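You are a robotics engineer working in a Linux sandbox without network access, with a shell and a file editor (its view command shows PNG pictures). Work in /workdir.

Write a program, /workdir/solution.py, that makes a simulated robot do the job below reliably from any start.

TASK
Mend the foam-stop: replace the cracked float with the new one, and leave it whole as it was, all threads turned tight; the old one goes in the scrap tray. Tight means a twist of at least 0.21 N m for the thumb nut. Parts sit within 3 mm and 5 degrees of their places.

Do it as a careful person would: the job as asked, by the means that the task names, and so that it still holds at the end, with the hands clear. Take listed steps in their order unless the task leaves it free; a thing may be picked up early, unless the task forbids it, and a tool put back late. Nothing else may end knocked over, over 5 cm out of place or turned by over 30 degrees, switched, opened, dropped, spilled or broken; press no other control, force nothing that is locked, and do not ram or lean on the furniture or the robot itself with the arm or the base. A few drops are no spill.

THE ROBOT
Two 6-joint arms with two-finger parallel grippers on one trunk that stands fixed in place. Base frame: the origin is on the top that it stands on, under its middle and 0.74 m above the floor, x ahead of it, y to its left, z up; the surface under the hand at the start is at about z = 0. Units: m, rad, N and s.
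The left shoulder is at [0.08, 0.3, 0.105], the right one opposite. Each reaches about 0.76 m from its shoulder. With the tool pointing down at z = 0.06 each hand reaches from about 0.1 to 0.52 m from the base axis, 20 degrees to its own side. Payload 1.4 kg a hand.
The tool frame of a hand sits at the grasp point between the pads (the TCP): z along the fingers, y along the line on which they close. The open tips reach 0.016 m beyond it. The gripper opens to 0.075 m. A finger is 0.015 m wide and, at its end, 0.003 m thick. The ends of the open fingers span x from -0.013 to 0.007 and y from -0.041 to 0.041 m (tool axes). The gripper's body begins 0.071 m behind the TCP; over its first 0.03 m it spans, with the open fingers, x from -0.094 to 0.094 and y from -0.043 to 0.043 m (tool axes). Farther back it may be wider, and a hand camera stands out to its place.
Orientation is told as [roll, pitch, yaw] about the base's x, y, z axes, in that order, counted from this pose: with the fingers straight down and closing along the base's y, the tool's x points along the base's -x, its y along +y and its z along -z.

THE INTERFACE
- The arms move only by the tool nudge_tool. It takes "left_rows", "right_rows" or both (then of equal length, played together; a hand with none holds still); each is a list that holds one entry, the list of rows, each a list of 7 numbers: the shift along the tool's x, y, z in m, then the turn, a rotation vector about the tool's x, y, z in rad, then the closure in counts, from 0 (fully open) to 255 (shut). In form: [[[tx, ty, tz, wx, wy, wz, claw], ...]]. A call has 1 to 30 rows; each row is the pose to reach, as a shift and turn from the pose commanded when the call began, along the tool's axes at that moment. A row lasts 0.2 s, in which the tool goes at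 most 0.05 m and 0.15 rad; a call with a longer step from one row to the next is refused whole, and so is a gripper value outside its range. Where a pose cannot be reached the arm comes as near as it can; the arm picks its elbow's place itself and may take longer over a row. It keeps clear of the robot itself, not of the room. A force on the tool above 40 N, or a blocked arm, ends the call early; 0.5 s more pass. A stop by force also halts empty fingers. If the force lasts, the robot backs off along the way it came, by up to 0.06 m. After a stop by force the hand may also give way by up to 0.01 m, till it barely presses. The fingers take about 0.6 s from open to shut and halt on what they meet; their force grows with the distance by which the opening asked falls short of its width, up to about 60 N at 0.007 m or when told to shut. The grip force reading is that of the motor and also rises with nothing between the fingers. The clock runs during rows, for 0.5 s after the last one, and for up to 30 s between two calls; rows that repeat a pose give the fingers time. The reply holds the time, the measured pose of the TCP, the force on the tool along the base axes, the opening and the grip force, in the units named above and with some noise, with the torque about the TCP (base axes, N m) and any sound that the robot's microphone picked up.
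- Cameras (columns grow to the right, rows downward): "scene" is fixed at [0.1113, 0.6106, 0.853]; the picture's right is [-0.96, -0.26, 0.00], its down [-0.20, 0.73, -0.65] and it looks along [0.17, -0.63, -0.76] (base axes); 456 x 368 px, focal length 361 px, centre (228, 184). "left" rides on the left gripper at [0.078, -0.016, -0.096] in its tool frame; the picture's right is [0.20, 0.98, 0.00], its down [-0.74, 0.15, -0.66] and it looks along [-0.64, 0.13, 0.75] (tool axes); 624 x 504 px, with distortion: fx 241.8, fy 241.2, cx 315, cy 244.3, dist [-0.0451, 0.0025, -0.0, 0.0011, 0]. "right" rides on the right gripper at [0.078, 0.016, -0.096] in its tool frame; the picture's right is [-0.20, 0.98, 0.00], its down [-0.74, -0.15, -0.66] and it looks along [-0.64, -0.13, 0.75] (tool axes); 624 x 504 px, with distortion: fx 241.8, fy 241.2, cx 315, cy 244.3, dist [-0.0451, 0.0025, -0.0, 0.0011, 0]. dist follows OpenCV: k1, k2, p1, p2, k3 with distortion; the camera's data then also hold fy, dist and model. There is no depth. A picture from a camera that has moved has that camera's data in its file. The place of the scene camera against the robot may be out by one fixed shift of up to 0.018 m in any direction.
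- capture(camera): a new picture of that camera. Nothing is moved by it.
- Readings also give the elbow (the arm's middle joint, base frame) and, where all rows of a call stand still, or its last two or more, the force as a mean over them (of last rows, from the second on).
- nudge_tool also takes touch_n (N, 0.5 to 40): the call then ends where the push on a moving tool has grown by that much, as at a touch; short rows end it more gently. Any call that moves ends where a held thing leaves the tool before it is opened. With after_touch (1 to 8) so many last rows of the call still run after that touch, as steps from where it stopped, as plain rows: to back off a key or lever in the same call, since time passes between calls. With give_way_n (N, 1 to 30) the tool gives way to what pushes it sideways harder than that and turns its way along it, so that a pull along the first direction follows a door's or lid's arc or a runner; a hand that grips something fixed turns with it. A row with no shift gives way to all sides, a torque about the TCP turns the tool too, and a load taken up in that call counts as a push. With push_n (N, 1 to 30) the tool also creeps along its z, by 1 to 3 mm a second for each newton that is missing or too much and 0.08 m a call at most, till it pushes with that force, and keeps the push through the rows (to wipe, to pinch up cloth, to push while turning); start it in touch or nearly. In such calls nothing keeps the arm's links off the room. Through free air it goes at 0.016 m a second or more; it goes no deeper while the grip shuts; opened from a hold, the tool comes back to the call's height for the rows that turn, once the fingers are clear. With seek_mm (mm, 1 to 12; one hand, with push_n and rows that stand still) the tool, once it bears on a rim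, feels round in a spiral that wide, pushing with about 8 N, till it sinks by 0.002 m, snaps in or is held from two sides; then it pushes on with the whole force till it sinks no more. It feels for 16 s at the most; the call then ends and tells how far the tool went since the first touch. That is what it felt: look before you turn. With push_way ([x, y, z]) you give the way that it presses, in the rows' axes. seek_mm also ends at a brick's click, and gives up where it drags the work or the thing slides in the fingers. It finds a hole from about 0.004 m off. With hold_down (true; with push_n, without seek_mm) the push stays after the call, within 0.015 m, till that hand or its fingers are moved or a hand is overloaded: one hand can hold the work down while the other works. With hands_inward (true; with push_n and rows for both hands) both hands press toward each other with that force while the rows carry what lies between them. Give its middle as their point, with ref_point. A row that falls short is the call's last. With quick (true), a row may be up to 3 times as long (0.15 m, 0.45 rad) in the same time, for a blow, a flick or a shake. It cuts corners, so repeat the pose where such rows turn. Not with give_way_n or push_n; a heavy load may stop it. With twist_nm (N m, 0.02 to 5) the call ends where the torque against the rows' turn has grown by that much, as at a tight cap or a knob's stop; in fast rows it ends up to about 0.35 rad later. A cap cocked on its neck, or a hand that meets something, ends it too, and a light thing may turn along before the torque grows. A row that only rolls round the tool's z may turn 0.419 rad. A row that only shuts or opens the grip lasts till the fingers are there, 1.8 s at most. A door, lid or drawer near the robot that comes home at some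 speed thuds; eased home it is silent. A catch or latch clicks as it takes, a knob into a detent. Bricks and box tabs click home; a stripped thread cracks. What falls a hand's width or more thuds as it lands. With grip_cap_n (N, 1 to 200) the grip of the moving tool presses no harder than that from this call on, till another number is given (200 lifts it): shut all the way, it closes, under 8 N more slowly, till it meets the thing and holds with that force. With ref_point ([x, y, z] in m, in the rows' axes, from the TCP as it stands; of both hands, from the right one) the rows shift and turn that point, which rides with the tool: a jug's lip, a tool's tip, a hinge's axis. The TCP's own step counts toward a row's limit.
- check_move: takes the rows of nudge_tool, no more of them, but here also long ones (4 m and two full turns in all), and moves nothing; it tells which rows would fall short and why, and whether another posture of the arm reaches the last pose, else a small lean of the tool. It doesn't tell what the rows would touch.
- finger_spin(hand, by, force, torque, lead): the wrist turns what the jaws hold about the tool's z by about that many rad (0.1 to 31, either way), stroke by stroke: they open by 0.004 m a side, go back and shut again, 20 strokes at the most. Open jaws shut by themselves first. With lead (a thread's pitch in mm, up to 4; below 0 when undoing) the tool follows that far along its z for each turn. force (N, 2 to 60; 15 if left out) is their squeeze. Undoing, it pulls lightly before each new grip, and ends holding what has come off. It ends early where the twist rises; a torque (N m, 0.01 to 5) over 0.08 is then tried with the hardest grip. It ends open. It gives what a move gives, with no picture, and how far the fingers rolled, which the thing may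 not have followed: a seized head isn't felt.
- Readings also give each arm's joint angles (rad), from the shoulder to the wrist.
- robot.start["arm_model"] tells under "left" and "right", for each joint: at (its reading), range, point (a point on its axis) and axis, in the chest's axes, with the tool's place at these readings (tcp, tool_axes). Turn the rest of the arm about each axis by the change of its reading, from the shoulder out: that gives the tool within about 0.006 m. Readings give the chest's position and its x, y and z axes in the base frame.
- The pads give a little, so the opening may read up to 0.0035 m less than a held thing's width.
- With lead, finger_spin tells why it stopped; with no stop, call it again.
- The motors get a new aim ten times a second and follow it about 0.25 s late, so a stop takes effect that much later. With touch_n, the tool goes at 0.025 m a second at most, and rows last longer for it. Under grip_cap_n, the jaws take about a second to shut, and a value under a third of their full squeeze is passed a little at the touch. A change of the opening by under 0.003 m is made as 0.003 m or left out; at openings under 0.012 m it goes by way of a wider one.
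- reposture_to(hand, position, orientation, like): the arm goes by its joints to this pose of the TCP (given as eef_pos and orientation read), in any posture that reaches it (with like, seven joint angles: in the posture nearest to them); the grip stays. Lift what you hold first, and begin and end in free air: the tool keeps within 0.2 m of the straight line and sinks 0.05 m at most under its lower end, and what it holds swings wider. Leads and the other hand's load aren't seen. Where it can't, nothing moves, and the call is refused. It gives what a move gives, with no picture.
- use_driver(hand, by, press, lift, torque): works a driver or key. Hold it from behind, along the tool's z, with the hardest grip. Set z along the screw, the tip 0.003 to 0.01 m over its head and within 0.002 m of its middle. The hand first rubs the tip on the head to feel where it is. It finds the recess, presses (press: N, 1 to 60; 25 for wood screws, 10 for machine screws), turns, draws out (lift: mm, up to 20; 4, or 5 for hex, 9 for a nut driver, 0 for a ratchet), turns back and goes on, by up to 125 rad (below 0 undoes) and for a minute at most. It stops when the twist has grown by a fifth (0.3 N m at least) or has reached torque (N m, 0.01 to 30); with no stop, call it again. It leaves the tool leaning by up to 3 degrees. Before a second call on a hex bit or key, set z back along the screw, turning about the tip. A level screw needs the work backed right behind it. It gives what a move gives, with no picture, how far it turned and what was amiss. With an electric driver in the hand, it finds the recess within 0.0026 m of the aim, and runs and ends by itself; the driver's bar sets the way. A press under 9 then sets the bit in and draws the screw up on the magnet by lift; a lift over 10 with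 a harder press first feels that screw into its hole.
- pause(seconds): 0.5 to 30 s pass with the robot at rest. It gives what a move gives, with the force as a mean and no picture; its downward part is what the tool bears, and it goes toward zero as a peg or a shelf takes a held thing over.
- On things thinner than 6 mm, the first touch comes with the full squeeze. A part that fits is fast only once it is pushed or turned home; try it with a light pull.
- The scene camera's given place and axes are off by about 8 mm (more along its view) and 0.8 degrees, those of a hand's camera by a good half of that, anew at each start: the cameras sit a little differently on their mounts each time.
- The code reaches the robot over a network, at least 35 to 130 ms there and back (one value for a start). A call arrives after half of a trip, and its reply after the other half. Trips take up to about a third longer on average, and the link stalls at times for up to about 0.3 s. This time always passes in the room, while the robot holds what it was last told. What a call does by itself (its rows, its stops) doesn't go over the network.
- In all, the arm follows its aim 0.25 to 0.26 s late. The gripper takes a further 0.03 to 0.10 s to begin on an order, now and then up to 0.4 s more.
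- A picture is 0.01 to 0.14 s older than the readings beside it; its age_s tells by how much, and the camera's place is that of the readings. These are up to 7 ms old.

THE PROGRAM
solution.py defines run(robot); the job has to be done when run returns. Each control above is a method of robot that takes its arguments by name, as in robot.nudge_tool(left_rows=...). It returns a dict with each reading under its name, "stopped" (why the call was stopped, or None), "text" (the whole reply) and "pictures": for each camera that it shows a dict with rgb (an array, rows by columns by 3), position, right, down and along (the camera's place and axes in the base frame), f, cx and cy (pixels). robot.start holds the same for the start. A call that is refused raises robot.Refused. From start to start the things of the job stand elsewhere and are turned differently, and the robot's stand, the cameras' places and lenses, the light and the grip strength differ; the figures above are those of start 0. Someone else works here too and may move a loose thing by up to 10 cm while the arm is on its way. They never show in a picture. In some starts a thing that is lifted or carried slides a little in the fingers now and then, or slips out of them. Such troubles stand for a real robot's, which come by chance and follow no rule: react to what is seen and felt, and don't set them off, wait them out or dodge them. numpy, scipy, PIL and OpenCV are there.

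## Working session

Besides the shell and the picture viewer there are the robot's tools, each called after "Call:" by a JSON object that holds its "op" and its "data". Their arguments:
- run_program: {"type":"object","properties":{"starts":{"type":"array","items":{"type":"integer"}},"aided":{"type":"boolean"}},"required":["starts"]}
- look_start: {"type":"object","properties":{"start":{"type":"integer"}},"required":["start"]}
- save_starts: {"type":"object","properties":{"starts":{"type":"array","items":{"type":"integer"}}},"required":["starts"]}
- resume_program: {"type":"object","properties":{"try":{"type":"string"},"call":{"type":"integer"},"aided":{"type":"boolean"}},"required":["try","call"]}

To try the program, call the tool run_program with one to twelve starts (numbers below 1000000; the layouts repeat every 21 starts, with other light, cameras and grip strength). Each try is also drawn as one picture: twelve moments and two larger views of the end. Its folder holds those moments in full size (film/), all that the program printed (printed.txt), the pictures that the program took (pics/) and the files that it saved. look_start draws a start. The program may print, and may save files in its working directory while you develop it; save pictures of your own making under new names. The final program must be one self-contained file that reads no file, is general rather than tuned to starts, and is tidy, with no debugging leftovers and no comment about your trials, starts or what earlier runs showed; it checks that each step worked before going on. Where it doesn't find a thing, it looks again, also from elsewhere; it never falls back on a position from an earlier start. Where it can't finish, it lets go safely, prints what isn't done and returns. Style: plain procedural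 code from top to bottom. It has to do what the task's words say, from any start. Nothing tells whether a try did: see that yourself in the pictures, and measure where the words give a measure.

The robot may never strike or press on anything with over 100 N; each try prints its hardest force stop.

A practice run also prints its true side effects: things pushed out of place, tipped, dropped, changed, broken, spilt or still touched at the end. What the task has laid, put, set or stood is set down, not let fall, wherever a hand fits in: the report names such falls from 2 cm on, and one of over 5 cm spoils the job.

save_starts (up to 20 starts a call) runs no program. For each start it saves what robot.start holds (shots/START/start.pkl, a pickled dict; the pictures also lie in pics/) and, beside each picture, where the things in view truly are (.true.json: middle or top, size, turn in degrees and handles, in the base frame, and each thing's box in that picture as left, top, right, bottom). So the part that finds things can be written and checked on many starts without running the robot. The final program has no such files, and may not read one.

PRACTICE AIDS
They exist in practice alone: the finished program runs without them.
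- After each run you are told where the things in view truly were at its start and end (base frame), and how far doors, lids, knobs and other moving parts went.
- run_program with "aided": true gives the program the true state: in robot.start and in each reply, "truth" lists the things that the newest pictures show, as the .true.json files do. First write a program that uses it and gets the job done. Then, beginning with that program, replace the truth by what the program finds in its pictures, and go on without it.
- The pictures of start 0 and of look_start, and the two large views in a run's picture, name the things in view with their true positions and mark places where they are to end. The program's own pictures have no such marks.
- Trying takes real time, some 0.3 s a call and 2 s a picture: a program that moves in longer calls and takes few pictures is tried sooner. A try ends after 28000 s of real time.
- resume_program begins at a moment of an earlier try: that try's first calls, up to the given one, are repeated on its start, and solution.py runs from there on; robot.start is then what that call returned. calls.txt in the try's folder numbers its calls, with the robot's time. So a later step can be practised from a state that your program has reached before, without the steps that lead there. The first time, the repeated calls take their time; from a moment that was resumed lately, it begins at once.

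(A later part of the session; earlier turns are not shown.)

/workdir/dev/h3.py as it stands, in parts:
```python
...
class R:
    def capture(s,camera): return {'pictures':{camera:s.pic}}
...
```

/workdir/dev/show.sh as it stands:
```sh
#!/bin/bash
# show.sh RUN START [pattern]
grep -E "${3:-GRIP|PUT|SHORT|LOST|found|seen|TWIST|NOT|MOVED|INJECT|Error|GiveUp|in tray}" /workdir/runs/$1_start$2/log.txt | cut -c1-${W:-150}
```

```bash
cd /workdir/dev; for s in 1 2 3 ; do echo == $s; ./show.sh 022 $s;  done
```

```text
== 1
INJECT PLAN {np.str_('new float'): 0.22246167549743223, np.str_('chamber'): 0.931275994157803}
  found new float [ 238.85 -321.4     0.  ] [0. 0.]
t=151 PUT thumb nut [ 187.99 -496.99    0.  ] z [ 0.01 -0.   -1.  ]
  found thumb nut [ 185.36 -497.12    0.  ] [0. 0.]
t=179 PUT cover [ 273.86 -438.78    0.  ] z [ 0.22 -0.14 -0.96]
  found cover [ 273.47 -439.03    0.  ] [0. 0.]
t=210 PUT chamber [ 334.62 -285.51    0.  ] z [ 0.42  0.02 -0.91]
  found chamber [ 334.42 -284.14    0.  ] [0. 0.]
  in tray 1166 1306.52094228653
t=259 GRIP right new float cost 0.7 z [ 0.4  -0.3  -0.87] at [ 236.85 -319.9    35.33] after None
  seen new float [ 234.75 -321.13    0.  ] 0.0 0.0
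t=288 GRIP right chamber cost 0.1 z [ 0.42  0.02 -0.91] at [ 332.31 -284.26   79.53] after None
  seen chamber [ 334.62 -285.49    0.  ] 0.0 0.0
INJECT DROP chamber [291.69 -89.54 181.04]
t=308 LOST chamber right [ 295.72 -102.74  252.66] tilt 24.7 y_z 0.4 open 0.0002 grip 0.0 F [-0.3, -0.2, -0.4] M [0.0, -0.01, -0.02] None
t=315 GRIP right cover cost 0.1 z [ 0.22 -0.14 -0.97] at [ 272.38 -438.32   21.33] after None
  seen cover [ 273.56 -439.19    0.  ] 0.0 0.0
t=343 GRIP right thumb nut cost 0.2 z [ 0.08 -0.13 -0.99] at [ 184.94 -496.46   20.44] after None
  seen thumb nut [ 186.19 -496.35    0.  ] 0.0 0.0
TWIST 0.47222253462012354 turns 6.033879739094925
== 2
INJECT PLAN {np.str_('cover'): 0.10292273882511438, np.str_('new float'): 0.6521327415994708}
  found new float [ 361.06 -304.23    0.  ] [0. 0.]
t=146 PUT thumb nut [ 187.99 -497.09    0.  ] z [ 0.01  0.01 -1.  ]
  found thumb nut [ 185.28 -496.45    0.  ] [0. 0.]
t=171 PUT cover [ 263.52 -417.5     0.  ] z [ 0.22 -0.14 -0.97]
  found cover [ 262.27 -418.48    0.  ] [0. 0.]
t=198 PUT chamber [ 378.6  -403.52    0.  ] z [ 0.4  -0.13 -0.91]
  found chamber [ 380.34 -402.68    0.  ] [0. 0.]
  in tray 1019 1226.2872330377577
t=247 GRIP right new float cost 0.2 z [ 0.5  -0.01 -0.87] at [ 358.56 -304.19   35.33] after None
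  seen new float [ 359.4 -302.     0. ] 0.0 0.0
t=274 GRIP right chamber cost 0.1 z [ 0.4  -0.13 -0.91] at [ 378.33 -402.03   79.53] after None
  seen chamber [ 379.9  -402.98    0.  ] 0.0 0.0
t=302 GRIP right cover cost 0.1 z [ 0.22 -0.13 -0.97] at [ 261.15 -417.83   21.33] after None
  seen cover [ 262.48 -418.65    0.  ] 0.0 0.0
INJECT DROP cover [ 320.33 -243.22  127.24]
t=320 LOST cover right [ 316.62 -223.74  194.45] tilt 14.9 y_z -0.3 open 0.0009 grip 0.0 F [0.5, 0.1, -0.3] M [0.02, -0.04, 0.0] None
  found cover [ 316.47 -246.56    0.  ] [0. 0.]
t=326 GRIP right cover cost 7.3 z [ 0.14  0.22 -0.97] at [ 315.76 -247.64   21.33] after None
t=329 TRAVEL SHORT of [ 315.76 -247.64   61.33] right [ 313.53 -245.56   75.24] tilt 16.4 y_z 0.1 open 0.0748 grip 0.1 F [-0.6, -4.2, 11.7] M [1.05, 0
  seen cover [ 315.31 -246.72    0.  ] 0.0 0.0
t=333 GRIP right cover cost 7.8 z [ 0.22 -0.14 -0.97] at [ 314.23 -246.01   21.33] after None
  seen cover [ 316.76 -247.1     0.  ] 0.0 0.0
t=356 GRIP right thumb nut cost 0.2 z [ 0.08 -0.13 -0.99] at [ 184.86 -495.79   20.44] after None
  seen thumb nut [ 185.77 -496.09    0.  ] 0.0 0.0
TWIST 0.3654566102722345 turns 6.004748496894239
== 3
INJECT PLAN {np.str_('thumb nut'): 0.5539937044507447, np.str_('cover'): 0.8480445413819385}
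  found new float [ 207.07 -208.91    0.  ] [0. 0.]
t=144 PUT thumb nut [ 187.99 -497.39    0.  ] z [ 0.01  0.01 -1.  ]
  found thumb nut [ 187.81 -497.43    0.  ] [0. 0.]
t=170 PUT cover [ 263.52 -417.8     0.  ] z [ 0.23 -0.13 -0.96]
INJECT DROP cover [ 320.34 -247.12  122.3 ]
t=177 LOST cover right [ 318.48 -266.5    93.04] tilt 15.2 y_z -0.3 open 0.0 grip 0.0 F [0.5, 0.6, -0.7] M [0.0, -0.05, 0.01] None
  found cover [ 319.82 -248.75    0.  ] [0. 0.]
t=198 PUT chamber [ 289.86 -349.16    0.  ] z [ 0.41 -0.09 -0.91]
  found chamber [ 290.74 -349.16    0.  ] [0. 0.]
  in tray 1159 1209.439000751241
t=248 GRIP right new float cost 0.7 z [ 0.5   0.02 -0.87] at [ 204.58 -208.99   35.33] after None
  seen new float [ 205.79 -208.8     0.  ] 0.0 0.0
t=277 GRIP right chamber cost 0.1 z [ 0.41 -0.09 -0.91] at [ 288.67 -348.72   79.53] after None
  seen chamber [ 290.77 -350.02    0.  ] 0.0 0.0
t=306 GRIP right cover cost 3.4 z [ 0.26 -0.02 -0.97] at [ 318.53 -248.67   21.33] after None
  seen cover [ 318.32 -248.04    0.  ] 0.0 0.0
t=330 GRIP right thumb nut cost 0.2 z [ 0.09 -0.13 -0.99] at [ 187.38 -496.77   20.44] after None
  seen thumb nut [ 187.6  -497.35    0.  ] 0.0 0.0
INJECT DROP thumb nut [ 317.95 -209.48  173.46]
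t=351 LOST thumb nut right [ 296.51 -152.13  193.73] tilt 9.1 y_z 0.1 open 0.0 grip 45.7 F [-0.7, -0.2, -0.1] M [0.02, 0.0, 0.04] None
  found thumb nut [ 163.1  -232.04    0.  ] [-65.04 180.  ]
t=398 GRIP right thumb nut cost 7.1 z [ 0.17  0.01 -0.98] at [ 161.02 -232.17   18.82] after 3.141592653589793
  seen thumb nut [ 167.02 -224.1     0.  ] -118.77049001152541 90.0
t=410 GRIP left thumb nut cost 9.6 z [-0.2  -0.37 -0.91] at [ 166.59 -224.88   20.13] after 1.5707963267948966
  seen thumb nut [ 165.65 -228.91    0.  ] -121.66677066615101 90.0
t=432 TRAVEL SHORT of [300.  299.7 200. ] left [348.59  87.   189.21] tilt 20.5 y_z -0.7 open 0.0571 grip 0.0 F [1.9, -1.4, 1.1] M [-0.02, 0.05, -0.01
t=438 GRIP left thumb nut cost 14.8 z [-0.34 -0.55 -0.77] at [ 165.76 -228.73   19.43] after 1.5707963267948966
  seen thumb nut [ 166.94 -226.97    0.  ] -120.44752631878951 90.0
t=455 PUT thumb nut [303.93  35.44   0.  ] z [ 0.47  0.43 -0.77]
  found thumb nut [309.26  37.25   0.  ] [40.3 90. ]
t=478 GRIP right thumb nut cost 6.4 z [ 0.13  0.11 -0.98] at [310.88  38.62  20.52] after 1.5707963267948966
  seen thumb nut [309.17  38.64   0.  ] 40.281428628958906 90.0
t=492 PUT thumb nut [ 198.88 -514.16    0.  ] z [ 0.15  0.1  -0.98]
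  found thumb nut [ 201.93 -511.13    0.  ] [-117.31   52.  ]
t=510 GRIP right thumb nut cost 3.7 z [ 0.22  0.42 -0.88] at [ 198.91 -516.98   23.32] after 0.0
  not seen thumb nut
  found thumb nut [ 196.96 -517.09    0.  ] [31.85 90.  ]
t=526 GRIP right thumb nut cost 4.0 z [-0.55 -0.34 -0.77] at [ 204.97 -512.11   23.26] after 0.0
  seen thumb nut [ 198.57 -515.08    0.  ] 33.29781258291336 90.0
t=539 PUT thumb nut [ 198.88 -514.16    0.  ] z [ 0.41 -0.65 -0.64]
  found thumb nut [ 198.14 -516.34    0.  ] [0. 0.]
t=549 GRIP right thumb nut cost 0.2 z [ 0.08 -0.13 -0.99] at [ 197.72 -515.68   20.44] after None
  seen thumb nut [ 198.78 -515.67    0.  ] 0.0 0.0
TWIST 0.3996175875061224 turns 6.134438553059866
```

```bash
cd /workdir/dev; for s in 5 6 7 ; do echo == $s; ./show.sh 022 $s;  done
```

```text
== 5
INJECT PLAN {np.str_('thumb nut'): 0.7055086067421595, np.str_('new float'): 0.721388053273554}
  found new float [ 282.4  -242.17    0.  ] [0. 0.]
t=153 PUT thumb nut [ 188.19 -497.29    0.  ] z [-0.01 -0.04 -1.  ]
INJECT DROP thumb nut [ 329.46 -174.42  157.16]
t=159 LOST thumb nut right [ 330.64 -199.22  113.08] tilt 2.1 y_z -1.6 open 0.0 grip 15.6 F [-0.5, -0.8, 0.3] M [-0.02, -0.05, 0.02] None
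  found thumb nut [ 370.3  -405.73    0.  ] [  0.12 180.  ]
t=178 PUT cover [ 257.29 -428.19    0.  ] z [ 0.22 -0.14 -0.96]
  found cover [ 256.33 -428.97    0.  ] [0. 0.]
t=207 PUT chamber [ 375.2 -300.2    0. ] z [ 0.42  0.01 -0.91]
  found chamber [ 373.85 -300.24    0.  ] [0. 0.]
  in tray 1211 1310.706114904955
t=259 GRIP right new float cost 0.1 z [ 0.48  0.13 -0.87] at [ 279.98 -242.8    35.33] after None
  seen new float [ 277.78 -241.53    0.  ] 0.0 0.0
t=288 GRIP right chamber cost 0.1 z [ 0.42 -0.   -0.91] at [ 371.74 -300.24   79.53] after None
  seen chamber [ 374.15 -302.09    0.  ] 0.0 0.0
t=317 GRIP right cover cost 0.1 z [ 0.22 -0.14 -0.97] at [ 255.24 -428.26   21.33] after None
  seen cover [ 256.32 -429.33    0.  ] 0.0 0.0
t=345 GRIP right thumb nut cost 6.8 z [ 0.16 -0.06 -0.98] at [ 368.32 -405.06   18.82] after 3.141592653589793
  seen thumb nut [ 367.94 -401.6     0.  ] -159.93753982705726 180.0
t=358 PUT thumb nut [ 199.08 -514.06    0.  ] z [ 0.09 -0.15 -0.98]
  found thumb nut [ 197.65 -517.05    0.  ] [-95.68 180.  ]
t=368 GRIP right thumb nut cost 6.8 z [ 0.09 -0.15 -0.98] at [ 196.53 -515.29   18.82] after 3.141592653589793
  seen thumb nut [ 197.37 -517.12    0.  ] -125.01936701356186 180.0
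t=377 PUT thumb nut [ 199.08 -514.06    0.  ] z [ 0.09 -0.15 -0.99]
  found thumb nut [ 198.29 -516.35    0.  ] [-123.48  180.  ]
t=384 GRIP right thumb nut cost 6.8 z [ 0.09 -0.15 -0.98] at [ 197.17 -514.59   18.82] after 3.141592653589793
  seen thumb nut [ 197.71 -516.67    0.  ] -118.49732702391553 180.0
t=394 PUT thumb nut [ 199.08 -514.06    0.  ] z [ 0.09 -0.14 -0.99]
  found thumb nut [ 197.2  -515.06    0.  ] [-102.64  180.  ]
t=400 GRIP right thumb nut cost 6.8 z [ 0.09 -0.15 -0.98] at [ 196.08 -513.3    18.82] after 3.141592653589793
  seen thumb nut [ 196.38 -515.16    0.  ] -123.11036261610177 180.0
t=411 PUT thumb nut [ 199.08 -514.06    0.  ] z [ 0.1  -0.15 -0.98]
  found thumb nut [ 197.85 -515.04    0.  ] [-153.98  180.  ]
t=418 GRIP right thumb nut cost 6.8 z [ 0.09 -0.15 -0.98] at [ 196.72 -513.29   18.82] after 3.141592653589793
  seen thumb nut [ 197.08 -515.3     0.  ] -107.96600605775467 180.0
t=427 PUT thumb nut [ 199.08 -514.06    0.  ] z [ 0.1  -0.15 -0.98]
  found thumb nut [ 197.51 -515.29    0.  ] [177.99 180.  ]
t=434 GRIP right thumb nut cost 6.8 z [ 0.09 -0.15 -0.98] at [ 196.39 -513.54   18.82] after 3.141592653589793
  seen thumb nut [ 197.15 -515.5     0.  ] -102.79619329253526 180.0
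t=445 PUT thumb nut [ 199.08 -514.06    0.  ] z [ 0.1  -0.15 -0.98]
  found thumb nut [ 198.39 -514.39    0.  ] [-129.62  180.  ]
t=452 GRIP right thumb nut cost 6.8 z [ 0.09 -0.15 -0.98] at [ 197.26 -512.63   18.82] after 3.141592653589793
  seen thumb nut [ 197.62 -514.68    0.  ] -95.30582150194013 180.0
t=461 PUT thumb nut [ 199.08 -514.06    0.  ] z [ 0.09 -0.14 -0.99]
  found thumb nut [ 197.08 -514.93    0.  ] [-93.71 180.  ]
t=468 GRIP right thumb nut cost 6.8 z [ 0.09 -0.15 -0.98] at [ 195.96 -513.17   18.82] after 3.141592653589793
  seen thumb nut [ 196.77 -515.      0.  ] -142.03355632046703 180.0
t=477 PUT thumb nut [ 199.08 -514.06    0.  ] z [ 0.09 -0.15 -0.99]
  found thumb nut [ 198.79 -515.44    0.  ] [-154.79  180.  ]
t=484 GRIP right thumb nut cost 6.8 z [ 0.09 -0.15 -0.98] at [ 197.67 -513.69   18.82] after 3.141592653589793
  seen thumb nut [ 198.17 -515.86    0.  ] -136.52918663126815 180.0
t=494 PUT thumb nut [ 199.08 -514.06    0.  ] z [ 0.09 -0.14 -0.99]
  found thumb nut [ 197.04 -515.62    0.  ] [-122.32  180.  ]
    raise GiveUp("the %s couldn't be picked up" % part.name)
<run_path>.GiveUp: the thumb nut couldn't be picked up
== 6
INJECT PLAN {np.str_('thumb nut'): 0.5965783918764739, np.str_('cover'): 0.8462201860985661}
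  found new float [310.   -34.09   0.  ] [0. 0.]
t=139 PUT thumb nut [ 188.09 -496.99    0.  ] z [-0.01 -0.02 -1.  ]
INJECT DROP thumb nut [ 322.02 -224.79  157.62]
t=144 LOST thumb nut right [ 324.74 -239.48  114.45] tilt 5.7 y_z -5.6 open 0.0004 grip 0.1 F [0.2, -0.5, 0.3] M [0.01, -0.02, -0.03] None
  found thumb nut [ 390.62 -315.74    0.  ] [0. 0.]
t=163 PUT cover [ 257.19 -427.89    0.  ] z [ 0.22 -0.14 -0.97]
INJECT DROP cover [ 319.01 -244.5   115.43]
t=169 LOST cover right [ 318.36 -272.85   93.07] tilt 15.3 y_z 0.1 open 0.0011 grip 0.0 F [0.3, 0.0, 0.7] M [0.01, -0.01, 0.0] None
  found cover [ 315.04 -283.04    0.  ] [0. 0.]
t=189 PUT chamber [ 311.33 -411.75    0.  ] z [ 0.39 -0.18 -0.9 ]
  found chamber [ 313.64 -411.8     0.  ] [0. 0.]
  in tray 1037 1209.0525919436477
t=240 GRIP right new float cost 1.4 z [ 0.43  0.26 -0.87] at [307.87 -35.41  35.33] after None
  seen new float [308.45 -32.3    0.  ] 0.0 0.0
t=270 GRIP right chamber cost 0.1 z [ 0.39 -0.17 -0.91] at [ 311.7  -410.95   79.53] after None
  seen chamber [ 313.98 -411.64    0.  ] 0.0 0.0
t=286 TRAVEL SHORT of [ 293.99 -152.81  252.07] right [ 303.78 -168.82  251.97] tilt 24.9 y_z -3.8 open 0.0515 grip 22.5 F [2.0, -3.3, -1.1] M [-0.22,
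t=287 TRAVEL SHORT of [ 293.99 -152.81  252.07] right [ 300.63 -165.28  253.39] tilt 25.2 y_z -4.0 open 0.0515 grip 23.1 F [3.9, -5.4, 0.9] M [-0.51, 
t=288 LOST chamber right [ 279.51 -130.03  253.9 ] tilt 26.4 y_z 7.0 open 0.037 grip 0.0 F [-1.6, 0.0, -1.6] M [-0.04, -0.04, 0.02] stopped in row 3 (
  found chamber [ 360.83 -418.12    0.  ] [29.7 90. ]
t=294 GRIP right chamber cost 3.7 z [ 0.6   0.34 -0.72] at [ 344.79 -427.28   30.1 ] after -0.0
  not seen chamber
  found chamber [ 356.88 -415.92    0.  ] [30.57 90.  ]
t=306 GRIP right chamber cost 3.7 z [ 0.6   0.35 -0.72] at [ 340.97 -425.31   30.1 ] after -0.0
  not seen chamber
  found chamber [ 357.27 -415.77    0.  ] [30.68 90.  ]
t=316 GRIP right chamber cost 3.7 z [ 0.6   0.35 -0.72] at [ 341.38 -425.2    30.1 ] after -0.0
  not seen chamber
  found chamber [ 357.34 -415.79    0.  ] [30.6 90. ]
t=326 GRIP right chamber cost 3.7 z [ 0.6   0.35 -0.72] at [ 341.44 -425.2    30.1 ] after -0.0
  seen chamber [ 357.79 -414.83    0.  ] 29.49146970082232 90.0
t=338 PUT chamber [ 335.51 -405.62    0.  ] z [-0.26 -0.67 -0.69]
t=343 PUT chamber [ 263.62 -417.4     0.  ] z [-0.36 -0.62 -0.69]
t=348 PUT chamber [ 391.52 -427.12    0.  ] z [ 0.26  0.67 -0.69]
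t=378 PUT chamber [ 332.9 -457.4    0. ] z [ 0.36  0.62 -0.69]
t=389 SHORT of [ 332.71 -459.21  104.31] right [ 331.77 -459.38   88.56] tilt 46.5 y_z -0.8 open 0.0695 grip 0.1 F [0.1, 0.4, 0.8] M [0.0, -0.01, -0.0
  found chamber [ 336.47 -459.08    0.  ] [0. 0.]
t=396 GRIP right chamber cost 0.1 z [ 0.37 -0.21 -0.91] at [ 334.64 -458.03   79.53] after None
  seen chamber [ 302.97 -550.6     0.  ] 0.0 0.0
t=399 GRIP right chamber cost 0.1 z [ 0.29 -0.3  -0.91] at [ 301.5  -549.08   79.53] after None
  seen chamber [ 301.29 -549.46    0.  ] 0.0 0.0
t=428 GRIP right cover cost 0.1 z [ 0.26  0.02 -0.97] at [ 313.74 -283.12   21.33] after None
  seen cover [ 273.64 -243.27    0.  ] 0.0 0.0
t=432 GRIP right cover cost 1.9 z [ 0.25  0.07 -0.97] at [ 272.39 -243.6    21.33] after None
  seen cover [ 274.03 -243.51    0.  ] 0.0 0.0
t=455 GRIP right thumb nut cost 1.0 z [ 0.16 -0.01 -0.99] at [ 389.84 -315.7    20.44] after None
  seen thumb nut [ 384.4  -313.13    0.  ] -9.794444730576743 90.0
t=460 GRIP right thumb nut cost 7.0 z [ 0.42 -0.07 -0.91] at [ 385.28 -313.28   20.13] after 1.5707963267948966
  seen thumb nut [ 383.93 -312.59    0.  ] -9.688673006716899 90.0
t=470 PUT thumb nut [ 198.98 -513.76    0.  ] z [ 0.35  0.23 -0.91]
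  found thumb nut [ 199.65 -511.99    0.  ] [0. 0.]
t=482 GRIP right thumb nut cost 0.2 z [ 0.09 -0.13 -0.99] at [ 199.22 -511.34   20.44] after None
  not seen thumb nut
  found thumb nut [ 197.78 -515.38    0.  ] [33.21 90.  ]
t=494 GRIP right thumb nut cost 4.0 z [-0.54 -0.35 -0.77] at [ 205.67 -510.21   23.26] after 0.0
  seen thumb nut [ 198.77 -513.19    0.  ] 33.762074818612135 90.0
t=505 PUT thumb nut [ 198.98 -513.76    0.  ] z [ 0.41 -0.64 -0.65]
t=516 SHORT of [ 197.86 -510.46   59.46] right [ 193.28 -503.41   46.15] tilt 48.1 y_z 0.2 open 0.0493 grip 0.0 F [-0.3, 0.0, -0.6] M [0.0, -0.02, 0.0
  found thumb nut [ 200.27 -517.85    0.  ] [0. 0.]
t=521 GRIP right thumb nut cost 0.2 z [ 0.08 -0.13 -0.99] at [ 199.85 -517.2    20.44] after None
  seen thumb nut [ 201.47 -515.88    0.  ] 0.0 0.0
TWIST 0.44993847592408687 turns 6.120292726784829
== 7
INJECT PLAN {np.str_('chamber'): 0.9692392413698127, np.str_('old float'): 0.2532777053616808}
  found new float [437.83 180.79   0.  ] [160.19  90.  ]
t=165 PUT thumb nut [ 187.89 -497.09    0.  ] z [ 0.   -0.01 -1.  ]
  found thumb nut [ 186.41 -496.9     0.  ] [0. 0.]
t=191 PUT cover [ 263.42 -417.5     0.  ] z [ 0.22 -0.13 -0.97]
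  found cover [ 262.42 -417.7     0.  ] [0. 0.]
t=217 PUT chamber [ 294.58 -312.3     0.  ] z [ 0.42 -0.02 -0.91]
INJECT DROP chamber [ 308.39 -222.78  113.89]
t=223 LOST chamber right [ 306.98 -241.4   136.49] tilt 25.2 y_z 0.1 open 0.0 grip 39.0 F [0.2, -0.5, -0.8] M [-0.01, -0.01, 0.0] None
  found chamber [ 362.29 -319.63    0.  ] [0. 0.]
INJECT DROP old float [376.41 -35.48 156.91]
t=256 LOST old float left [393.76  22.21 169.51] tilt 44.5 y_z -0.1 open 0.0 grip 22.4 F [-1.0, -0.1, -0.9] M [0.01, -0.03, -0.01] None
  in tray 0 1316.6269930812996
  found old float [357.26 -40.62   0.  ] [0. 0.]
  in tray 0 1305.9951937527512
  found old float [357.28 -40.3    0.  ] [0. 0.]
t=274 GRIP left old float cost 6.4 z [ 0.08 -0.16 -0.98] at [356.89 -39.52  33.92] after None
  seen old float [361.25 -43.16   0.  ] 0.0 0.0
  in tray 1157 1307.443253516336
t=304 GRIP left new float cost 6.2 z [ 0.16 -0.06 -0.98] at [432.31 182.78  21.42] after -1.5707963267948966
  not seen new float
  found new float [436.54 180.46   0.  ] [161.28  90.  ]
t=364 GRIP left new float cost 6.2 z [ 0.16 -0.06 -0.98] at [430.99 182.34  21.42] after -1.5707963267948966
  not seen new float
  found new float [438.77 189.4    0.  ] [166.78  90.  ]
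t=389 GRIP left new float cost 6.2 z [ 0.17 -0.04 -0.98] at [433.06 190.74  21.42] after -1.5707963267948966
  not seen new float
  found new float [436.86 181.45   0.  ] [161.91  90.  ]
t=444 GRIP left new float cost 6.2 z [ 0.17 -0.05 -0.98] at [431.28 183.27  21.42] after -1.5707963267948966
  not seen new float
  found new float [438.15 189.2    0.  ] [168.15  90.  ]
t=470 GRIP left new float cost 6.3 z [ 0.17 -0.04 -0.98] at [432.41 190.4   21.42] after -1.5707963267948966
  not seen new float
  found new float [436.72 180.36   0.  ] [162.1  90. ]
t=526 GRIP left new float cost 6.2 z [ 0.17 -0.05 -0.98] at [431.14 182.17  21.42] after -1.5707963267948966
  not seen new float
  found new float [438.41 189.06   0.  ] [168.07  90.  ]
t=552 GRIP left new float cost 6.3 z [ 0.17 -0.04 -0.98] at [432.67 190.28  21.42] after -1.5707963267948966
  not seen new float
  found new float [436.5  180.49   0.  ] [162.47  90.  ]
t=607 GRIP left new float cost 6.2 z [ 0.17 -0.05 -0.98] at [430.9  182.26  21.42] after -1.5707963267948966
  not seen new float
  found new float [430.66 192.41   0.  ] [160.1  90. ]
t=620 GRIP left new float cost 6.3 z [ 0.16 -0.06 -0.98] at [425.14 194.41  21.42] after -1.5707963267948966
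  not seen new float
  found new float [437.19 189.48   0.  ] [167.6  90. ]
    raise GiveUp("the %s couldn't be picked up" % part.name)
<run_path>.GiveUp: the new float couldn't be picked up
```

```bash
cd /workdir/dev; grep -n -A26 "t=270 GRIP" ../runs/022_start6/log.txt | cut -c1-260; echo; grep -n -B8 -A8 "t=329 TRAVEL" ../runs/022_start2/log.txt | cut -c1-420
```

```text
128:t=270 GRIP right chamber cost 0.1 z [ 0.39 -0.17 -0.91] at [ 311.7  -410.95   79.53] after None
129-  fit 38 chamber [(0.88, 60)]
130-  seen chamber [ 313.98 -411.64    0.  ] 0.0 0.0
131-     TRUE clear chamber [0.315, -0.41, 0.045] yaw -146.0 tilt 0
132-t=278 feel 79.5 right [ 312.3  -411.2    81.17] tilt 25.0 y_z -0.0 open 0.0748 grip 0.0 F [-0.5, 0.1, 0.2] M [-0.02, -0.01, -0.02] None
133-t=280 shut on chamber right [ 312.49 -410.27   78.08] tilt 25.0 y_z 0.2 open 0.0517 grip 24.9 F [0.2, 0.3, 1.4] M [-0.01, 0.1, 0.02] None
134-t=286 TRAVEL SHORT of [ 293.99 -152.81  252.07] right [ 303.78 -168.82  251.97] tilt 24.9 y_z -3.8 open 0.0515 grip 22.5 F [2.0, -3.3, -1.1] M [-0.22, -0.18, -0.02] None
135-     TEXT []
136-t=287 TRAVEL SHORT of [ 293.99 -152.81  252.07] right [ 300.63 -165.28  253.39] tilt 25.2 y_z -4.0 open 0.0515 grip 23.1 F [3.9, -5.4, 0.9] M [-0.51, -0.27, -0.01] None
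137-     TEXT []
138-t=288 LOST chamber right [ 279.51 -130.03  253.9 ] tilt 26.4 y_z 7.0 open 0.037 grip 0.0 F [-1.6, 0.0, -1.6] M [-0.04, -0.04, 0.02] stopped in row 3 (right hand): the held thing left the tool; the commanded pose is now the measured one
139-     TEXT ['heard: thud', 'stopped in row 3 (right hand): the held thing left the tool; the commanded pose is now the measured one']
140-  fit 39 chamber [(0.96, 73)]
141-  found chamber [ 360.83 -418.12    0.  ] [29.7 90. ]
142-     TRUE clear chamber [0.358, -0.413, 0.027] yaw -59.0 tilt 90
143-KEPT refit_chamber t 294.1
144-     check [ 344.79 -427.28   30.1 ] [ 0.6   0.34 -0.72] 8 every row is in reach
145-t=294 GRIP right chamber cost 3.7 z [ 0.6   0.34 -0.72] at [ 344.79 -427.28   30.1 ] after -0.0
146-  fit 40 chamber [(0.61, 46)]
147-  not seen chamber
148-  fit 41 chamber [(1.0, 74)]
149-  found chamber [ 356.88 -415.92    0.  ] [30.57 90.  ]
150-     TRUE clear chamber [0.358, -0.413, 0.027] yaw -59.0 tilt 90
151-     check [ 340.97 -425.31   30.1 ] [ 0.6   0.35 -0.72] 6 every row is in reach
152-t=306 GRIP right chamber cost 3.7 z [ 0.6   0.35 -0.72] at [ 340.97 -425.31   30.1 ] after -0.0
153-  fit 42 chamber [(0.54, 41)]
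154-  not seen chamber

154-t=320 LOST cover right [ 316.62 -223.74  194.45] tilt 14.9 y_z -0.3 open 0.0009 grip 0.0 F [0.5, 0.1, -0.3] M [0.02, -0.04, 0.0] None
155-     TEXT []
156-  fit 46 cover [(0.87, 55)]
157-  found cover [ 316.47 -246.56    0.  ] [0. 0.]
158-     TRUE chamber cover [0.317, -0.245, 0.012] yaw -111.0 tilt 0
159-KEPT refit_cover t 325.5
160-     check [ 315.76 -247.64   21.33] [ 0.14  0.22 -0.97] 5 every row is in reach
161-t=326 GRIP right cover cost 7.3 z [ 0.14  0.22 -0.97] at [ 315.76 -247.64   21.33] after None
162:t=329 TRAVEL SHORT of [ 315.76 -247.64   61.33] right [ 313.53 -245.56   75.24] tilt 16.4 y_z 0.1 open 0.0748 grip 0.1 F [-0.6, -4.2, 11.7] M [1.05, 0.22, 0.18] None
163-     TEXT []
164-  fit 47 cover [(0.55, 66)]
165-  seen cover [ 315.31 -246.72    0.  ] 0.0 0.0
166-     TRUE chamber cover [0.317, -0.245, 0.012] yaw -111.0 tilt 0
167-t=333 feel 21.3 right [ 309.81 -243.38   71.45] tilt 18.3 y_z 2.5 open 0.075 grip 0.1 F [0.7, -0.8, 2.2] M [0.17, 0.04, 0.04] stopped in row 2 (right hand): the force on the tool changed by as much as was asked; the commanded pose now lies on the row's line, as far along as the tool got
168-     check [ 314.23 -246.01   21.33] [ 0.22 -0.14 -0.97] 7 every row is in reach
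169-t=333 GRIP right cover cost 7.8 z [ 0.22 -0.14 -0.97] at [ 314.23 -246.01   21.33] after None
170-  fit 48 cover [(0.86, 94)]
```

```bash
cd /workdir/runs/022_start6; ls film; grep -n -E "^ *(1[5-9][0-9]|20[0-9])\b" calls.txt | awk '$0 ~ /28[0-9]\.|27[0-9]\./' | cut -c1-200 | head -30; head -3 calls.txt; grep -h "in hand" ../02[0-2]_start*/log.txt | cut -c1-200 | awk 'NR%1==0' | head -70
```

```text
00_0s.png
01_24s.png
02_61s.png
03_85s.png
04_108s.png
05_157s.png
06_200s.png
07_286s.png
08_354s.png
09_442s.png
10_610s.png
11_666s.png
158:158 270.1 s capture
159:159 270.5 s check_move
160:160 274.2 s nudge_tool
161:161 274.3 s capture
162:162 276.1 s nudge_tool
163:163 277.8 s nudge_tool
164:164 278.6 s nudge_tool
165:165 280.4 s nudge_tool
166:166 285.6 s nudge_tool
167:167 286.8 s nudge_tool
168:168 288.2 s nudge_tool
169:169 289.2 s nudge_tool
1 1.6 s nudge_tool
2 3.2 s nudge_tool
3 5.3 s nudge_tool
     in hand [(np.float64(0.72), array([-0.15,  0.16,  0.45, -0.23,  0.24, -0.  ])), (np.float64(0.73), array([-0.23,  0.14,  0.31, -0.28,  1.17,  0.  ]))]
     in hand [(np.float64(0.72), array([ 0.94, -0.63,  0.11, -0.18, -0.15, -0.  ])), (np.float64(0.71), array([ 0.55, -0.61,  1.06, -0.24, -0.71, -0.  ]))]
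     in hand [(np.float64(0.58), array([-0.46, -0.17,  2.01,  0.11, -0.15,  0.  ])), (np.float64(0.58), array([-0.29, -0.19,  1.96,  0.11, -0.46,  0.  ]))]
     in hand [(np.float64(0.8), array([-0.56, -0.  ,  0.41, -0.03,  0.04,  0.  ])), (np.float64(0.84), array([-1.46, -0.04,  1.09,  0.01,  2.21, -0.  ]))]
     in hand [(np.float64(0.72), array([ 1.78,  0.25,  0.17, -0.09,  0.1 , -0.  ])), (np.float64(0.73), array([ 1.95,  0.17, -0.07, -0.04,  0.71,  0.  ]))]
     in hand [(np.float64(0.64), array([-0.66,  0.1 ,  1.33, -0.09,  0.19, -0.  ])), (np.float64(0.63), array([-0.25,  0.06,  0.37,  0.03,  0.71, -0.  ]))]
     in hand [(np.float64(0.57), array([ 0.09,  0.41, -0.72, -0.14, -0.08,  0.  ])), (np.float64(0.56), array([ 0.25,  0.39, -0.79, -0.11, -0.28, -0.  ]))]
     in hand [(np.float64(0.9), array([ 1.1 , -0.08, -0.4 ,  0.03,  0.26, -0.  ])), (np.float64(0.9), array([ 0.38, -0.01,  0.12, -0.02,  1.37, -0.  ]))]
     in hand [(np.float64(0.64), array([ 0.2 ,  0.06,  0.08, -0.21, -0.09, -0.  ])), (np.float64(0.65), array([ 0.23,  0.06,  0.12, -0.26, -0.45, -0.  ]))]
     in hand [(np.float64(0.73), array([ 0.45, -0.66, -1.81, -0.13, -0.29, -0.  ])), (np.float64(0.71), array([-0.35, -0.6 , -0.05, -0.21, -1.25,  0.  ]))]
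     in hand [(np.float64(0.83), array([-0.29, -0.09,  0.66, -0.2 ,  0.  , -0.  ])), (np.float64(0.83), array([-0.26, -0.1 ,  0.63, -0.2 , -0.03,  0.  ]))]
     in hand [(np.float64(0.88), array([-1.19, -0.07,  1.77, -0.04,  0.18, -0.  ])), (np.float64(0.95), array([-2.42,  0.1 ,  2.63, -0.1 ,  2.32, -0.  ]))]
     in hand [(np.float64(0.74), array([ 0.15,  0.15,  0.92, -0.11, -0.18, -0.  ])), (np.float64(0.72), array([ 0.15,  0.17,  1.09, -0.13, -0.93,  0.  ]))]
     in hand [(np.float64(0.85), array([ 0.67, -0.34, -1.23, -0.33, -0.39, -0.  ])), (np.float64(0.84), array([-0.12, -0.22,  0.84, -0.42, -1.48, -0.  ]))]
     in hand [(np.float64(0.87), array([-0.25, -0.01, -0.1 , -0.47,  0.19, -0.  ])), (np.float64(0.86), array([-0.38,  0.01, -0.03, -0.46,  0.36, -0.  ]))]
     in hand [(np.float64(0.68), array([-0.65, -0.22,  1.83,  0.04,  0.13, -0.  ])), (np.float64(0.79), array([-2.05, -0.01,  2.9 , -0.05,  3.02, -0.  ]))]
     in hand [(np.float64(0.74), array([ 0.27,  0.04, -0.3 , -0.22,  0.26,  0.  ])), (np.float64(0.75), array([ 0.23, -0.  , -0.56, -0.17,  1.51, -0.  ]))]
     in hand [(np.float64(0.64), array([ 0.76, -0.59, -0.65, -0.13, -0.24,  0.  ])), (np.float64(0.59), array([ 0.  , -0.44,  1.57,  0.02, -1.92,  0.  ]))]
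     in hand [(np.float64(0.56), array([-1.1 ,  0.16,  0.38, -0.08, -0.42,  0.  ])), (np.float64(0.56), array([-0.54,  0.15,  0.35, -0.09, -1.58, -0.  ]))]
     in hand [(np.float64(0.79), array([ 0.07, -0.28,  1.02,  0.05,  0.22, -0.  ])), (np.float64(0.87), array([-1.56,  0.01,  2.23, -0.05,  3.17,  0.  ]))]
     in hand [(np.float64(0.75), array([ 0.73,  0.24,  0.04, -0.2 ,  0.08, -0.  ])), (np.float64(0.75), array([ 0.68,  0.23,  0.  , -0.16,  0.34,  0.  ]))]
     in hand [(np.float64(0.83), array([ 1.06,  0.28, -1.45, -0.11, -0.15,  0.  ])), (np.float64(0.83), array([ 0.76,  0.33, -0.75, -0.19, -0.52, -0.  ]))]
     in hand [(np.float64(0.78), array([ 0.4 ,  0.37,  0.71, -0.45,  0.08,  0.  ])), (np.float64(0.79), array([ 0.27,  0.38,  0.79, -0.45,  0.2 , -0.  ]))]
     in hand [(np.float64(0.63), array([-1.79,  0.41,  2.93, -0.18,  0.06,  0.  ])), (np.float64(0.67), array([-2.11,  0.3 ,  2.3 , -0.12,  2.95,  0.  ]))]
     in hand [(np.float64(0.73), array([-0.04, -0.45,  0.94,  0.14, -0.28,  0.  ])), (np.float64(0.74), array([ 0.04, -0.46,  1.25,  0.02, -2.03,  0.  ]))]
     in hand [(np.float64(0.84), array([ 0.14,  0.07,  0.25, -0.36,  0.24, -0.  ])), (np.float64(0.83), array([ 0.05,  0.08,  0.29, -0.37,  0.4 ,  0.  ]))]
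     in hand [(np.float64(0.91), array([-1.07, -0.25,  1.53,  0.01,  0.18,  0.  ])), (np.float64(0.87), array([-2.08, -0.15,  2.22, -0.03,  2.13, -0.  ]))]
     in hand [(np.float64(0.72), array([ 2.14,  0.76,  0.13, -0.16,  0.15, -0.  ])), (np.float64(0.71), array([ 2.13,  0.73, -0.03, -0.14,  0.9 , -0.  ]))]
     in hand [(np.float64(0.61), array([ 1.83,  0.03, -0.97, -0.04, -0.36,  0.  ])), (np.float64(0.63), array([ 0.96,  0.16,  1.09, -0.12, -1.46,  0.  ]))]
     in hand [(np.float64(0.61), array([-1.14,  0.14, -0.15, -0.02, -0.1 ,  0.  ])), (np.float64(0.59), array([-0.92,  0.14, -0.19, -0.02, -0.48, -0.  ]))]
     in hand [(np.float64(0.87), array([ 0.66, -0.01,  0.09, -0.03,  0.17, -0.  ])), (np.float64(0.98), array([-0.92,  0.2 ,  1.21, -0.12,  3.39, -0.  ]))]
     in hand [(np.float64(0.67), array([ 0.58,  0.04,  1.14, -0.14,  0.1 ,  0.  ])), (np.float64(0.67), array([ 0.7 , -0.01,  0.89, -0.11,  0.92,  0.  ]))]
     in hand [(np.float64(0.57), array([-1.9 , -0.64,  2.21,  0.28, -0.06,  0.  ])), (np.float64(0.59), array([-1.59, -0.61,  2.55,  0.26, -1.13,  0.  ]))]
     in hand [(np.float64(0.56), array([-0.7 , -0.17, -0.19,  0.08,  0.  , -0.  ])), (np.float64(0.53), array([-0.67, -0.17, -0.19,  0.08, -0.06, -0.  ]))]
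     in hand [(np.float64(0.85), array([-0.97, -0.17,  2.12,  0.  ,  0.22, -0.  ])), (np.float64(0.89), array([-2.05, -0.11,  2.83, -0.01,  1.92,  0.  ]))]
     in hand [(np.float64(0.74), array([ 1.1 , -0.15,  0.45, -0.2 , -0.21, -0.  ])), (np.float64(0.73), array([ 1.04, -0.13,  0.65, -0.22, -0.93, -0.  ]))]
     in hand [(np.float64(0.84), array([ 1.5 , -0.2 , -1.85, -0.48, -0.32, -0.  ])), (np.float64(0.8), array([ 0.68, -0.09,  0.05, -0.46, -1.18,  0.  ]))]
     in hand [(np.float64(0.62), array([ 1.3 , -0.09, -0.49,  0.07,  0.62,  0.  ])), (np.float64(0.62), array([ 0.79, -0.07, -0.3 ,  0.02,  1.41, -0.  ]))]
     in hand [(np.float64(0.68), array([-1.23,  0.17,  1.71, -0.11,  0.  ,  0.  ])), (np.float64(0.69), array([-1.25,  0.16,  1.71, -0.12,  0.02,  0.  ]))]
     in hand [(np.float64(0.65), array([ 0.12, -0.44,  0.39,  0.06, -0.12,  0.  ])), (np.float64(0.68), array([-0.29, -0.4 ,  1.23,  0.05, -0.58,  0.  ]))]
     in hand [(np.float64(0.96), array([-0.45,  0.33, -0.5 , -0.23, -0.03,  0.  ])), (np.float64(0.94), array([-0.33,  0.32, -0.58, -0.21, -0.13,  0.  ]))]
     in hand [(np.float64(0.74), array([-1.8 ,  0.14,  2.73, -0.07, -0.1 ,  0.  ])), (np.float64(0.71), array([-1.18,  0.13,  2.28, -0.08, -1.2 ,  0.  ]))]
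```

```bash
cd /workdir/runs/022_start6; python3 -c "
from PIL import Image
a=Image.open('film/07_286s.png'); print(a.size)
b=Image.open('d038_chamber.jpg').resize((624,504))
W=a.size[0]+624
im=Image.new('RGB',(W,max(a.size[1],504))); im.paste(a,(0,0)); im.paste(b,(a.size[0],0)); im.save('/tmp/v.png')"
```

```text
(640, 400)
```

View /tmp/v.png

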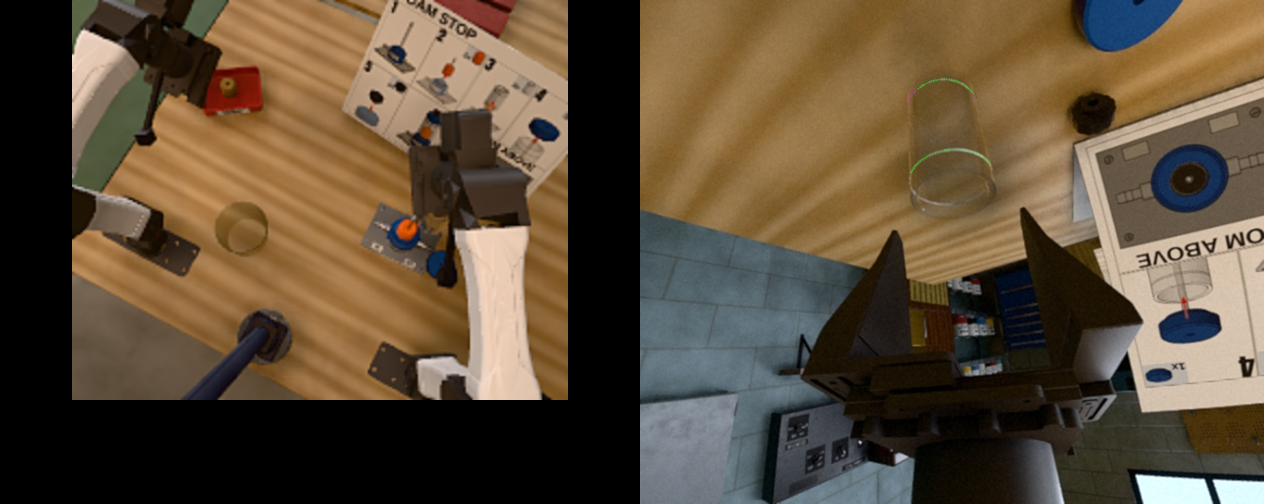

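```bash
cd /workdir/dev; cp ../solution.py /tmp/sol_keep.py; cat > ../solution.py <<'E'
from PIL import Image
def run(robot):
    print(robot.start["right_eef_pos"], robot.start["right_orientation"], robot.start["right_opening"])
    for c in ("right", "scene", "left"):
        r = robot.capture(camera=c)
        print(c, [(t["name"], t["centre"], t["tilt"]) for t in r.get("truth", []) if "centre" in t and t["name"][:5] in ("clear", "new f")])
E
```

```text
(no output)
```

Call:
{"op": "resume_program", "data": {"try": "022_start6", "call": 167, "aided": true}}

```text
start 6: the program ran to its end; ended at 287 s after 3 calls; force stops 0; side effects: fob tube is still touched; picture: runs/023_start6/film.png
truly, at the start (base frame, m): new float middle [0.31, -0.034, 0.02], turned -97.0 degrees; clear chamber middle [0.295, -0.152, 0.087], turned -90.0 degrees; chamber cover middle [0.295, -0.152, 0.136], turned -90.0 degrees; thumb nut middle [0.295, -0.152, 0.158], turned -90.0 degrees; cracked float middle [0.295, -0.152, 0.07], turned -90.0 degrees; scrap tray top [0.425, 0.316, 0.004], turned -57.0 degrees; scrap tray middle [0.425, 0.316, 0.015], turned -57.0 degrees; leaflet middle [0.558, -0.14, 0.133], turned -100.0 degrees; cup of pale blue paint middle [0.155, 0.128, 0.045], turned -78.0 degrees
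truly, at the end (base frame, m): new float middle [0.295, -0.152, 0.07], turned -96.0 degrees; clear chamber middle [0.304, -0.174, 0.198], turned -91.0 degrees; chamber cover middle [0.276, -0.243, 0.012], turned -75.0 degrees; thumb nut middle [0.386, -0.312, 0.016], turned 81.0 degrees; cracked float middle [0.425, 0.321, 0.024], turned -17.0 degrees; scrap tray top [0.425, 0.316, 0.004], turned -57.0 degrees; scrap tray middle [0.425, 0.316, 0.015], turned -57.0 degrees; cup of pale blue paint middle [0.155, 0.128, 0.045], turned -78.0 degrees; leaflet middle [0.558, -0.14, 0.133], turned -100.0 degrees
[0.3008, -0.1681, 0.2504] [-0.049, -0.405, 0.564] 0.0515
right [('new float', [0.295, -0.152, 0.07], 0), ('clear chamber', [0.304, -0.174, 0.198], 8)]
scene [('new float', [0.295, -0.152, 0.07], 0), ('clear chamber', [0.304, -0.174, 0.198], 8)]
left [('new float', [0.295, -0.152, 0.07], 0), ('clear chamber', [0.304, -0.174, 0.198], 8)]
```

```bash
cd /workdir/runs; for f in 01[1-9]_*/log.txt 02[01]_*/log.txt; do grep -H -i -E "LOST|left the tool" $f | head -3 | cut -c1-170; done; for f in 01[1-5]_*/printed.txt; do grep -H -i -E "LOST|left the tool|slip" $f | head -2 | cut -c1-170; done; ls
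```

```text
013_start11/log.txt:t=133 stroke 1.89..-0.10 right [ 300.59 -153.88  169.93] tilt 4.1 y_z -1.1 open 0.0 grip 43.0 F [0.8, 0.6, -2.3] M [-0.02, -0.05, -0.01] stopped in ro
013_start11/log.txt:t=154 stroke 1.90..-0.55 right [ 298.86 -149.33  171.68] tilt 3.6 y_z -1.4 open 0.0 grip 38.1 F [0.2, 2.4, -1.4] M [-0.05, -0.04, -0.02] stopped in ro
013_start11/log.txt:t=196 stroke 1.90..-0.36 right [ 303.78 -149.58  170.27] tilt 5.5 y_z -2.0 open 0.0 grip 43.7 F [1.0, 0.0, -1.2] M [-0.01, -0.01, -0.04] stopped in ro
013_start13/log.txt:t=163 STOPPED right [ 296.61 -382.82  254.23] tilt 25.1 y_z 0.2 open 0.0398 grip 0.1 F [-0.5, 0.5, -0.3] M [0.04, 0.03, -0.03] stopped in row 9 (right
013_start13/log.txt:t=163 LOST right [ 296.61 -382.82  254.23] tilt 25.1 y_z 0.2 open 0.0398 grip 0.1 F [-0.5, 0.5, -0.3] M [0.04, 0.03, -0.03] stopped in row 9 (right ha
013_start13/log.txt:     TEXT ['heard: thud', 'stopped in row 9 (right hand): the held thing left the tool; the commanded pose is now the measured one']
013_start15/log.txt:t=119 STOPPED right [ 223.43 -464.7    84.75] tilt 9.9 y_z 0.5 open 0.0087 grip 0.0 F [2.0, -0.2, 1.0] M [-0.04, 0.01, 0.0] stopped in row 4 (right ha
013_start15/log.txt:t=119 LOST right [ 223.43 -464.7    84.75] tilt 9.9 y_z 0.5 open 0.0087 grip 0.0 F [2.0, -0.2, 1.0] M [-0.04, 0.01, 0.0] stopped in row 4 (right hand)
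013_start15/log.txt:     TEXT ['stopped in row 4 (right hand): the held thing left the tool; the commanded pose is now the measured one']
013_start2/log.txt:t=124 stroke 1.89..-0.95 right [ 301.27 -138.36  168.95] tilt 5.2 y_z -2.5 open 0.0 grip 35.9 F [-1.2, -0.2, -1.1] M [-0.03, -0.01, 0.0] stopped in row
013_start5/log.txt:t=300 STOPPED right [ 164.26 -512.06  164.84] tilt 25.5 y_z -0.1 open 0.0403 grip 0.1 F [0.1, 0.0, -0.4] M [0.0, -0.01, 0.02] stopped in row 5 (right h
013_start5/log.txt:t=300 LOST right [ 164.26 -512.06  164.84] tilt 25.5 y_z -0.1 open 0.0403 grip 0.1 F [0.1, 0.0, -0.4] M [0.0, -0.01, 0.02] stopped in row 5 (right hand
013_start5/log.txt:     TEXT ['stopped in row 5 (right hand): the held thing left the tool; the commanded pose is now the measured one']
013_start6/log.txt:t=300 STOPPED right [ 268.31 -402.68  132.18] tilt 14.7 y_z -0.2 open 0.0356 grip 0.0 F [0.1, -0.6, 0.2] M [0.01, -0.04, -0.01] stopped in row 6 (right
013_start6/log.txt:t=300 LOST right [ 268.31 -402.68  132.18] tilt 14.7 y_z -0.2 open 0.0356 grip 0.0 F [0.1, -0.6, 0.2] M [0.01, -0.04, -0.01] stopped in row 6 (right ha
013_start6/log.txt:     TEXT ['stopped in row 6 (right hand): the held thing left the tool; the commanded pose is now the measured one']
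013_start8/log.txt:t=272 STOPPED right [  58.67 -532.07  150.58] tilt 24.9 y_z -0.2 open 0.0313 grip 0.0 F [0.4, -1.1, -0.1] M [0.02, 0.04, 0.01] stopped in row 4 (right 
013_start8/log.txt:t=272 LOST right [  58.67 -532.07  150.58] tilt 24.9 y_z -0.2 open 0.0313 grip 0.0 F [0.4, -1.1, -0.1] M [0.02, 0.04, 0.01] stopped in row 4 (right han
013_start8/log.txt:     TEXT ['stopped in row 4 (right hand): the held thing left the tool; the commanded pose is now the measured one']
016_start10/log.txt:t=321 STOPPED right [ 319.1  -304.85  209.96] tilt 30.2 y_z -0.0 open 0.0036 grip 0.1 F [-0.9, 0.4, -1.4] M [0.0, 0.0, 0.01] stopped in row 9 (right h
016_start10/log.txt:t=321 LOST right [ 319.1  -304.85  209.96] tilt 30.2 y_z -0.0 open 0.0036 grip 0.1 F [-0.9, 0.4, -1.4] M [0.0, 0.0, 0.01] stopped in row 9 (right hand
016_start10/log.txt:     TEXT ['heard: thud', 'stopped in row 9 (right hand): the held thing left the tool; the commanded pose is now the measured one']
016_start11/log.txt:t=135 stroke 1.89..-0.28 right [ 317.17 -136.32  170.02] tilt 5.1 y_z -0.3 open 0.0 grip 43.3 F [-0.8, 0.2, -1.3] M [0.02, 0.0, 0.01] stopped in row 6
016_start11/log.txt:t=228 stroke 1.90..-0.43 right [ 313.26 -130.4   170.36] tilt 5.7 y_z -0.0 open 0.0 grip 42.9 F [0.2, -0.3, 0.4] M [-0.01, 0.0, 0.0] stopped in row 7 
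016_start16/log.txt:t=280 feel 204.0 left [ 244.53 -147.14  119.6 ] tilt 44.3 y_z -0.2 open 0.0059 grip 25.5 F [-1.3, -0.8, 0.7] M [0.49, -0.22, 0.11] stopped in row 10 (
016_start16/log.txt:t=280 LOST left [ 244.53 -147.14  119.6 ] tilt 44.3 y_z -0.2 open 0.0059 grip 25.5 F [-1.3, -0.8, 0.7] M [0.49, -0.22, 0.11] stopped in row 10 (left h
016_start16/log.txt:     TEXT ['stopped in row 10 (left hand): the held thing left the tool; the commanded pose is now the measured one']
016_start2/log.txt:t=133 stroke 1.89..-0.58 right [ 316.48 -131.45  169.04] tilt 5.0 y_z -1.1 open 0.0 grip 24.4 F [0.0, -0.2, 0.1] M [0.01, -0.05, 0.0] stopped in row 7 
017_start2/log.txt:t=136 turn right [ 316.85 -146.36  168.9 ] tilt 3.9 y_z 0.4 open 0.0081 grip 0.6 F [0.2, 1.2, -1.0] M [-0.01, 0.01, -0.04] stopped in row 1 (right hand
020_start11/log.txt:t=264 LOST old float left [378.9  135.14 144.93] tilt 44.9 y_z -0.1 open 0.024 grip 0.1 F [1.0, -1.5, 0.9] M [-0.04, 0.03, 0.01] stopped in row 17 (le
020_start11/log.txt:     TEXT ['heard: thud', 'stopped in row 17 (left hand): the held thing left the tool; the commanded pose is now the measured one']
021_start16/log.txt:t=172 LOST cover right [ 231.34 -468.22   52.46] tilt 14.6 y_z -0.0 open 0.0426 grip 0.1 F [-0.1, -0.3, -0.4] M [0.03, -0.04, -0.02] stopped in row 24
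021_start16/log.txt:     TEXT ['stopped in row 24 (right hand): the held thing left the tool; the commanded pose is now the measured one']
013_start13/printed.txt:not done: Lost()
013_start15/printed.txt:not done: Lost()
013_start5/printed.txt:not done: Lost()
013_start6/printed.txt:not done: Lost()
013_start8/printed.txt:not done: Lost()
002_start0
003_start0
003_start1
003_start10
004_start0
005_start0
006_start0
007_start0
008_start0
009_start0
010_start0
011_start1
011_start3
012_start1
012_start3
013_start11
013_start12
013_start13
013_start15
013_start16
013_start2
013_start4
013_start5
013_start6
013_start7
013_start8
013_start9
014_start11
014_start2
015_start2
016_start0
016_start1
016_start10
016_start11
016_start12
016_start14
016_start16
016_start2
016_start3
016_start4
016_start7
016_start9
017_start2
018_start0
019_start0
020_start0
020_start11
020_start16
020_start2
021_start0
021_start11
021_start16
021_start4
022_start1
022_start2
022_start3
022_start5
022_start6
022_start7
023_start6
```

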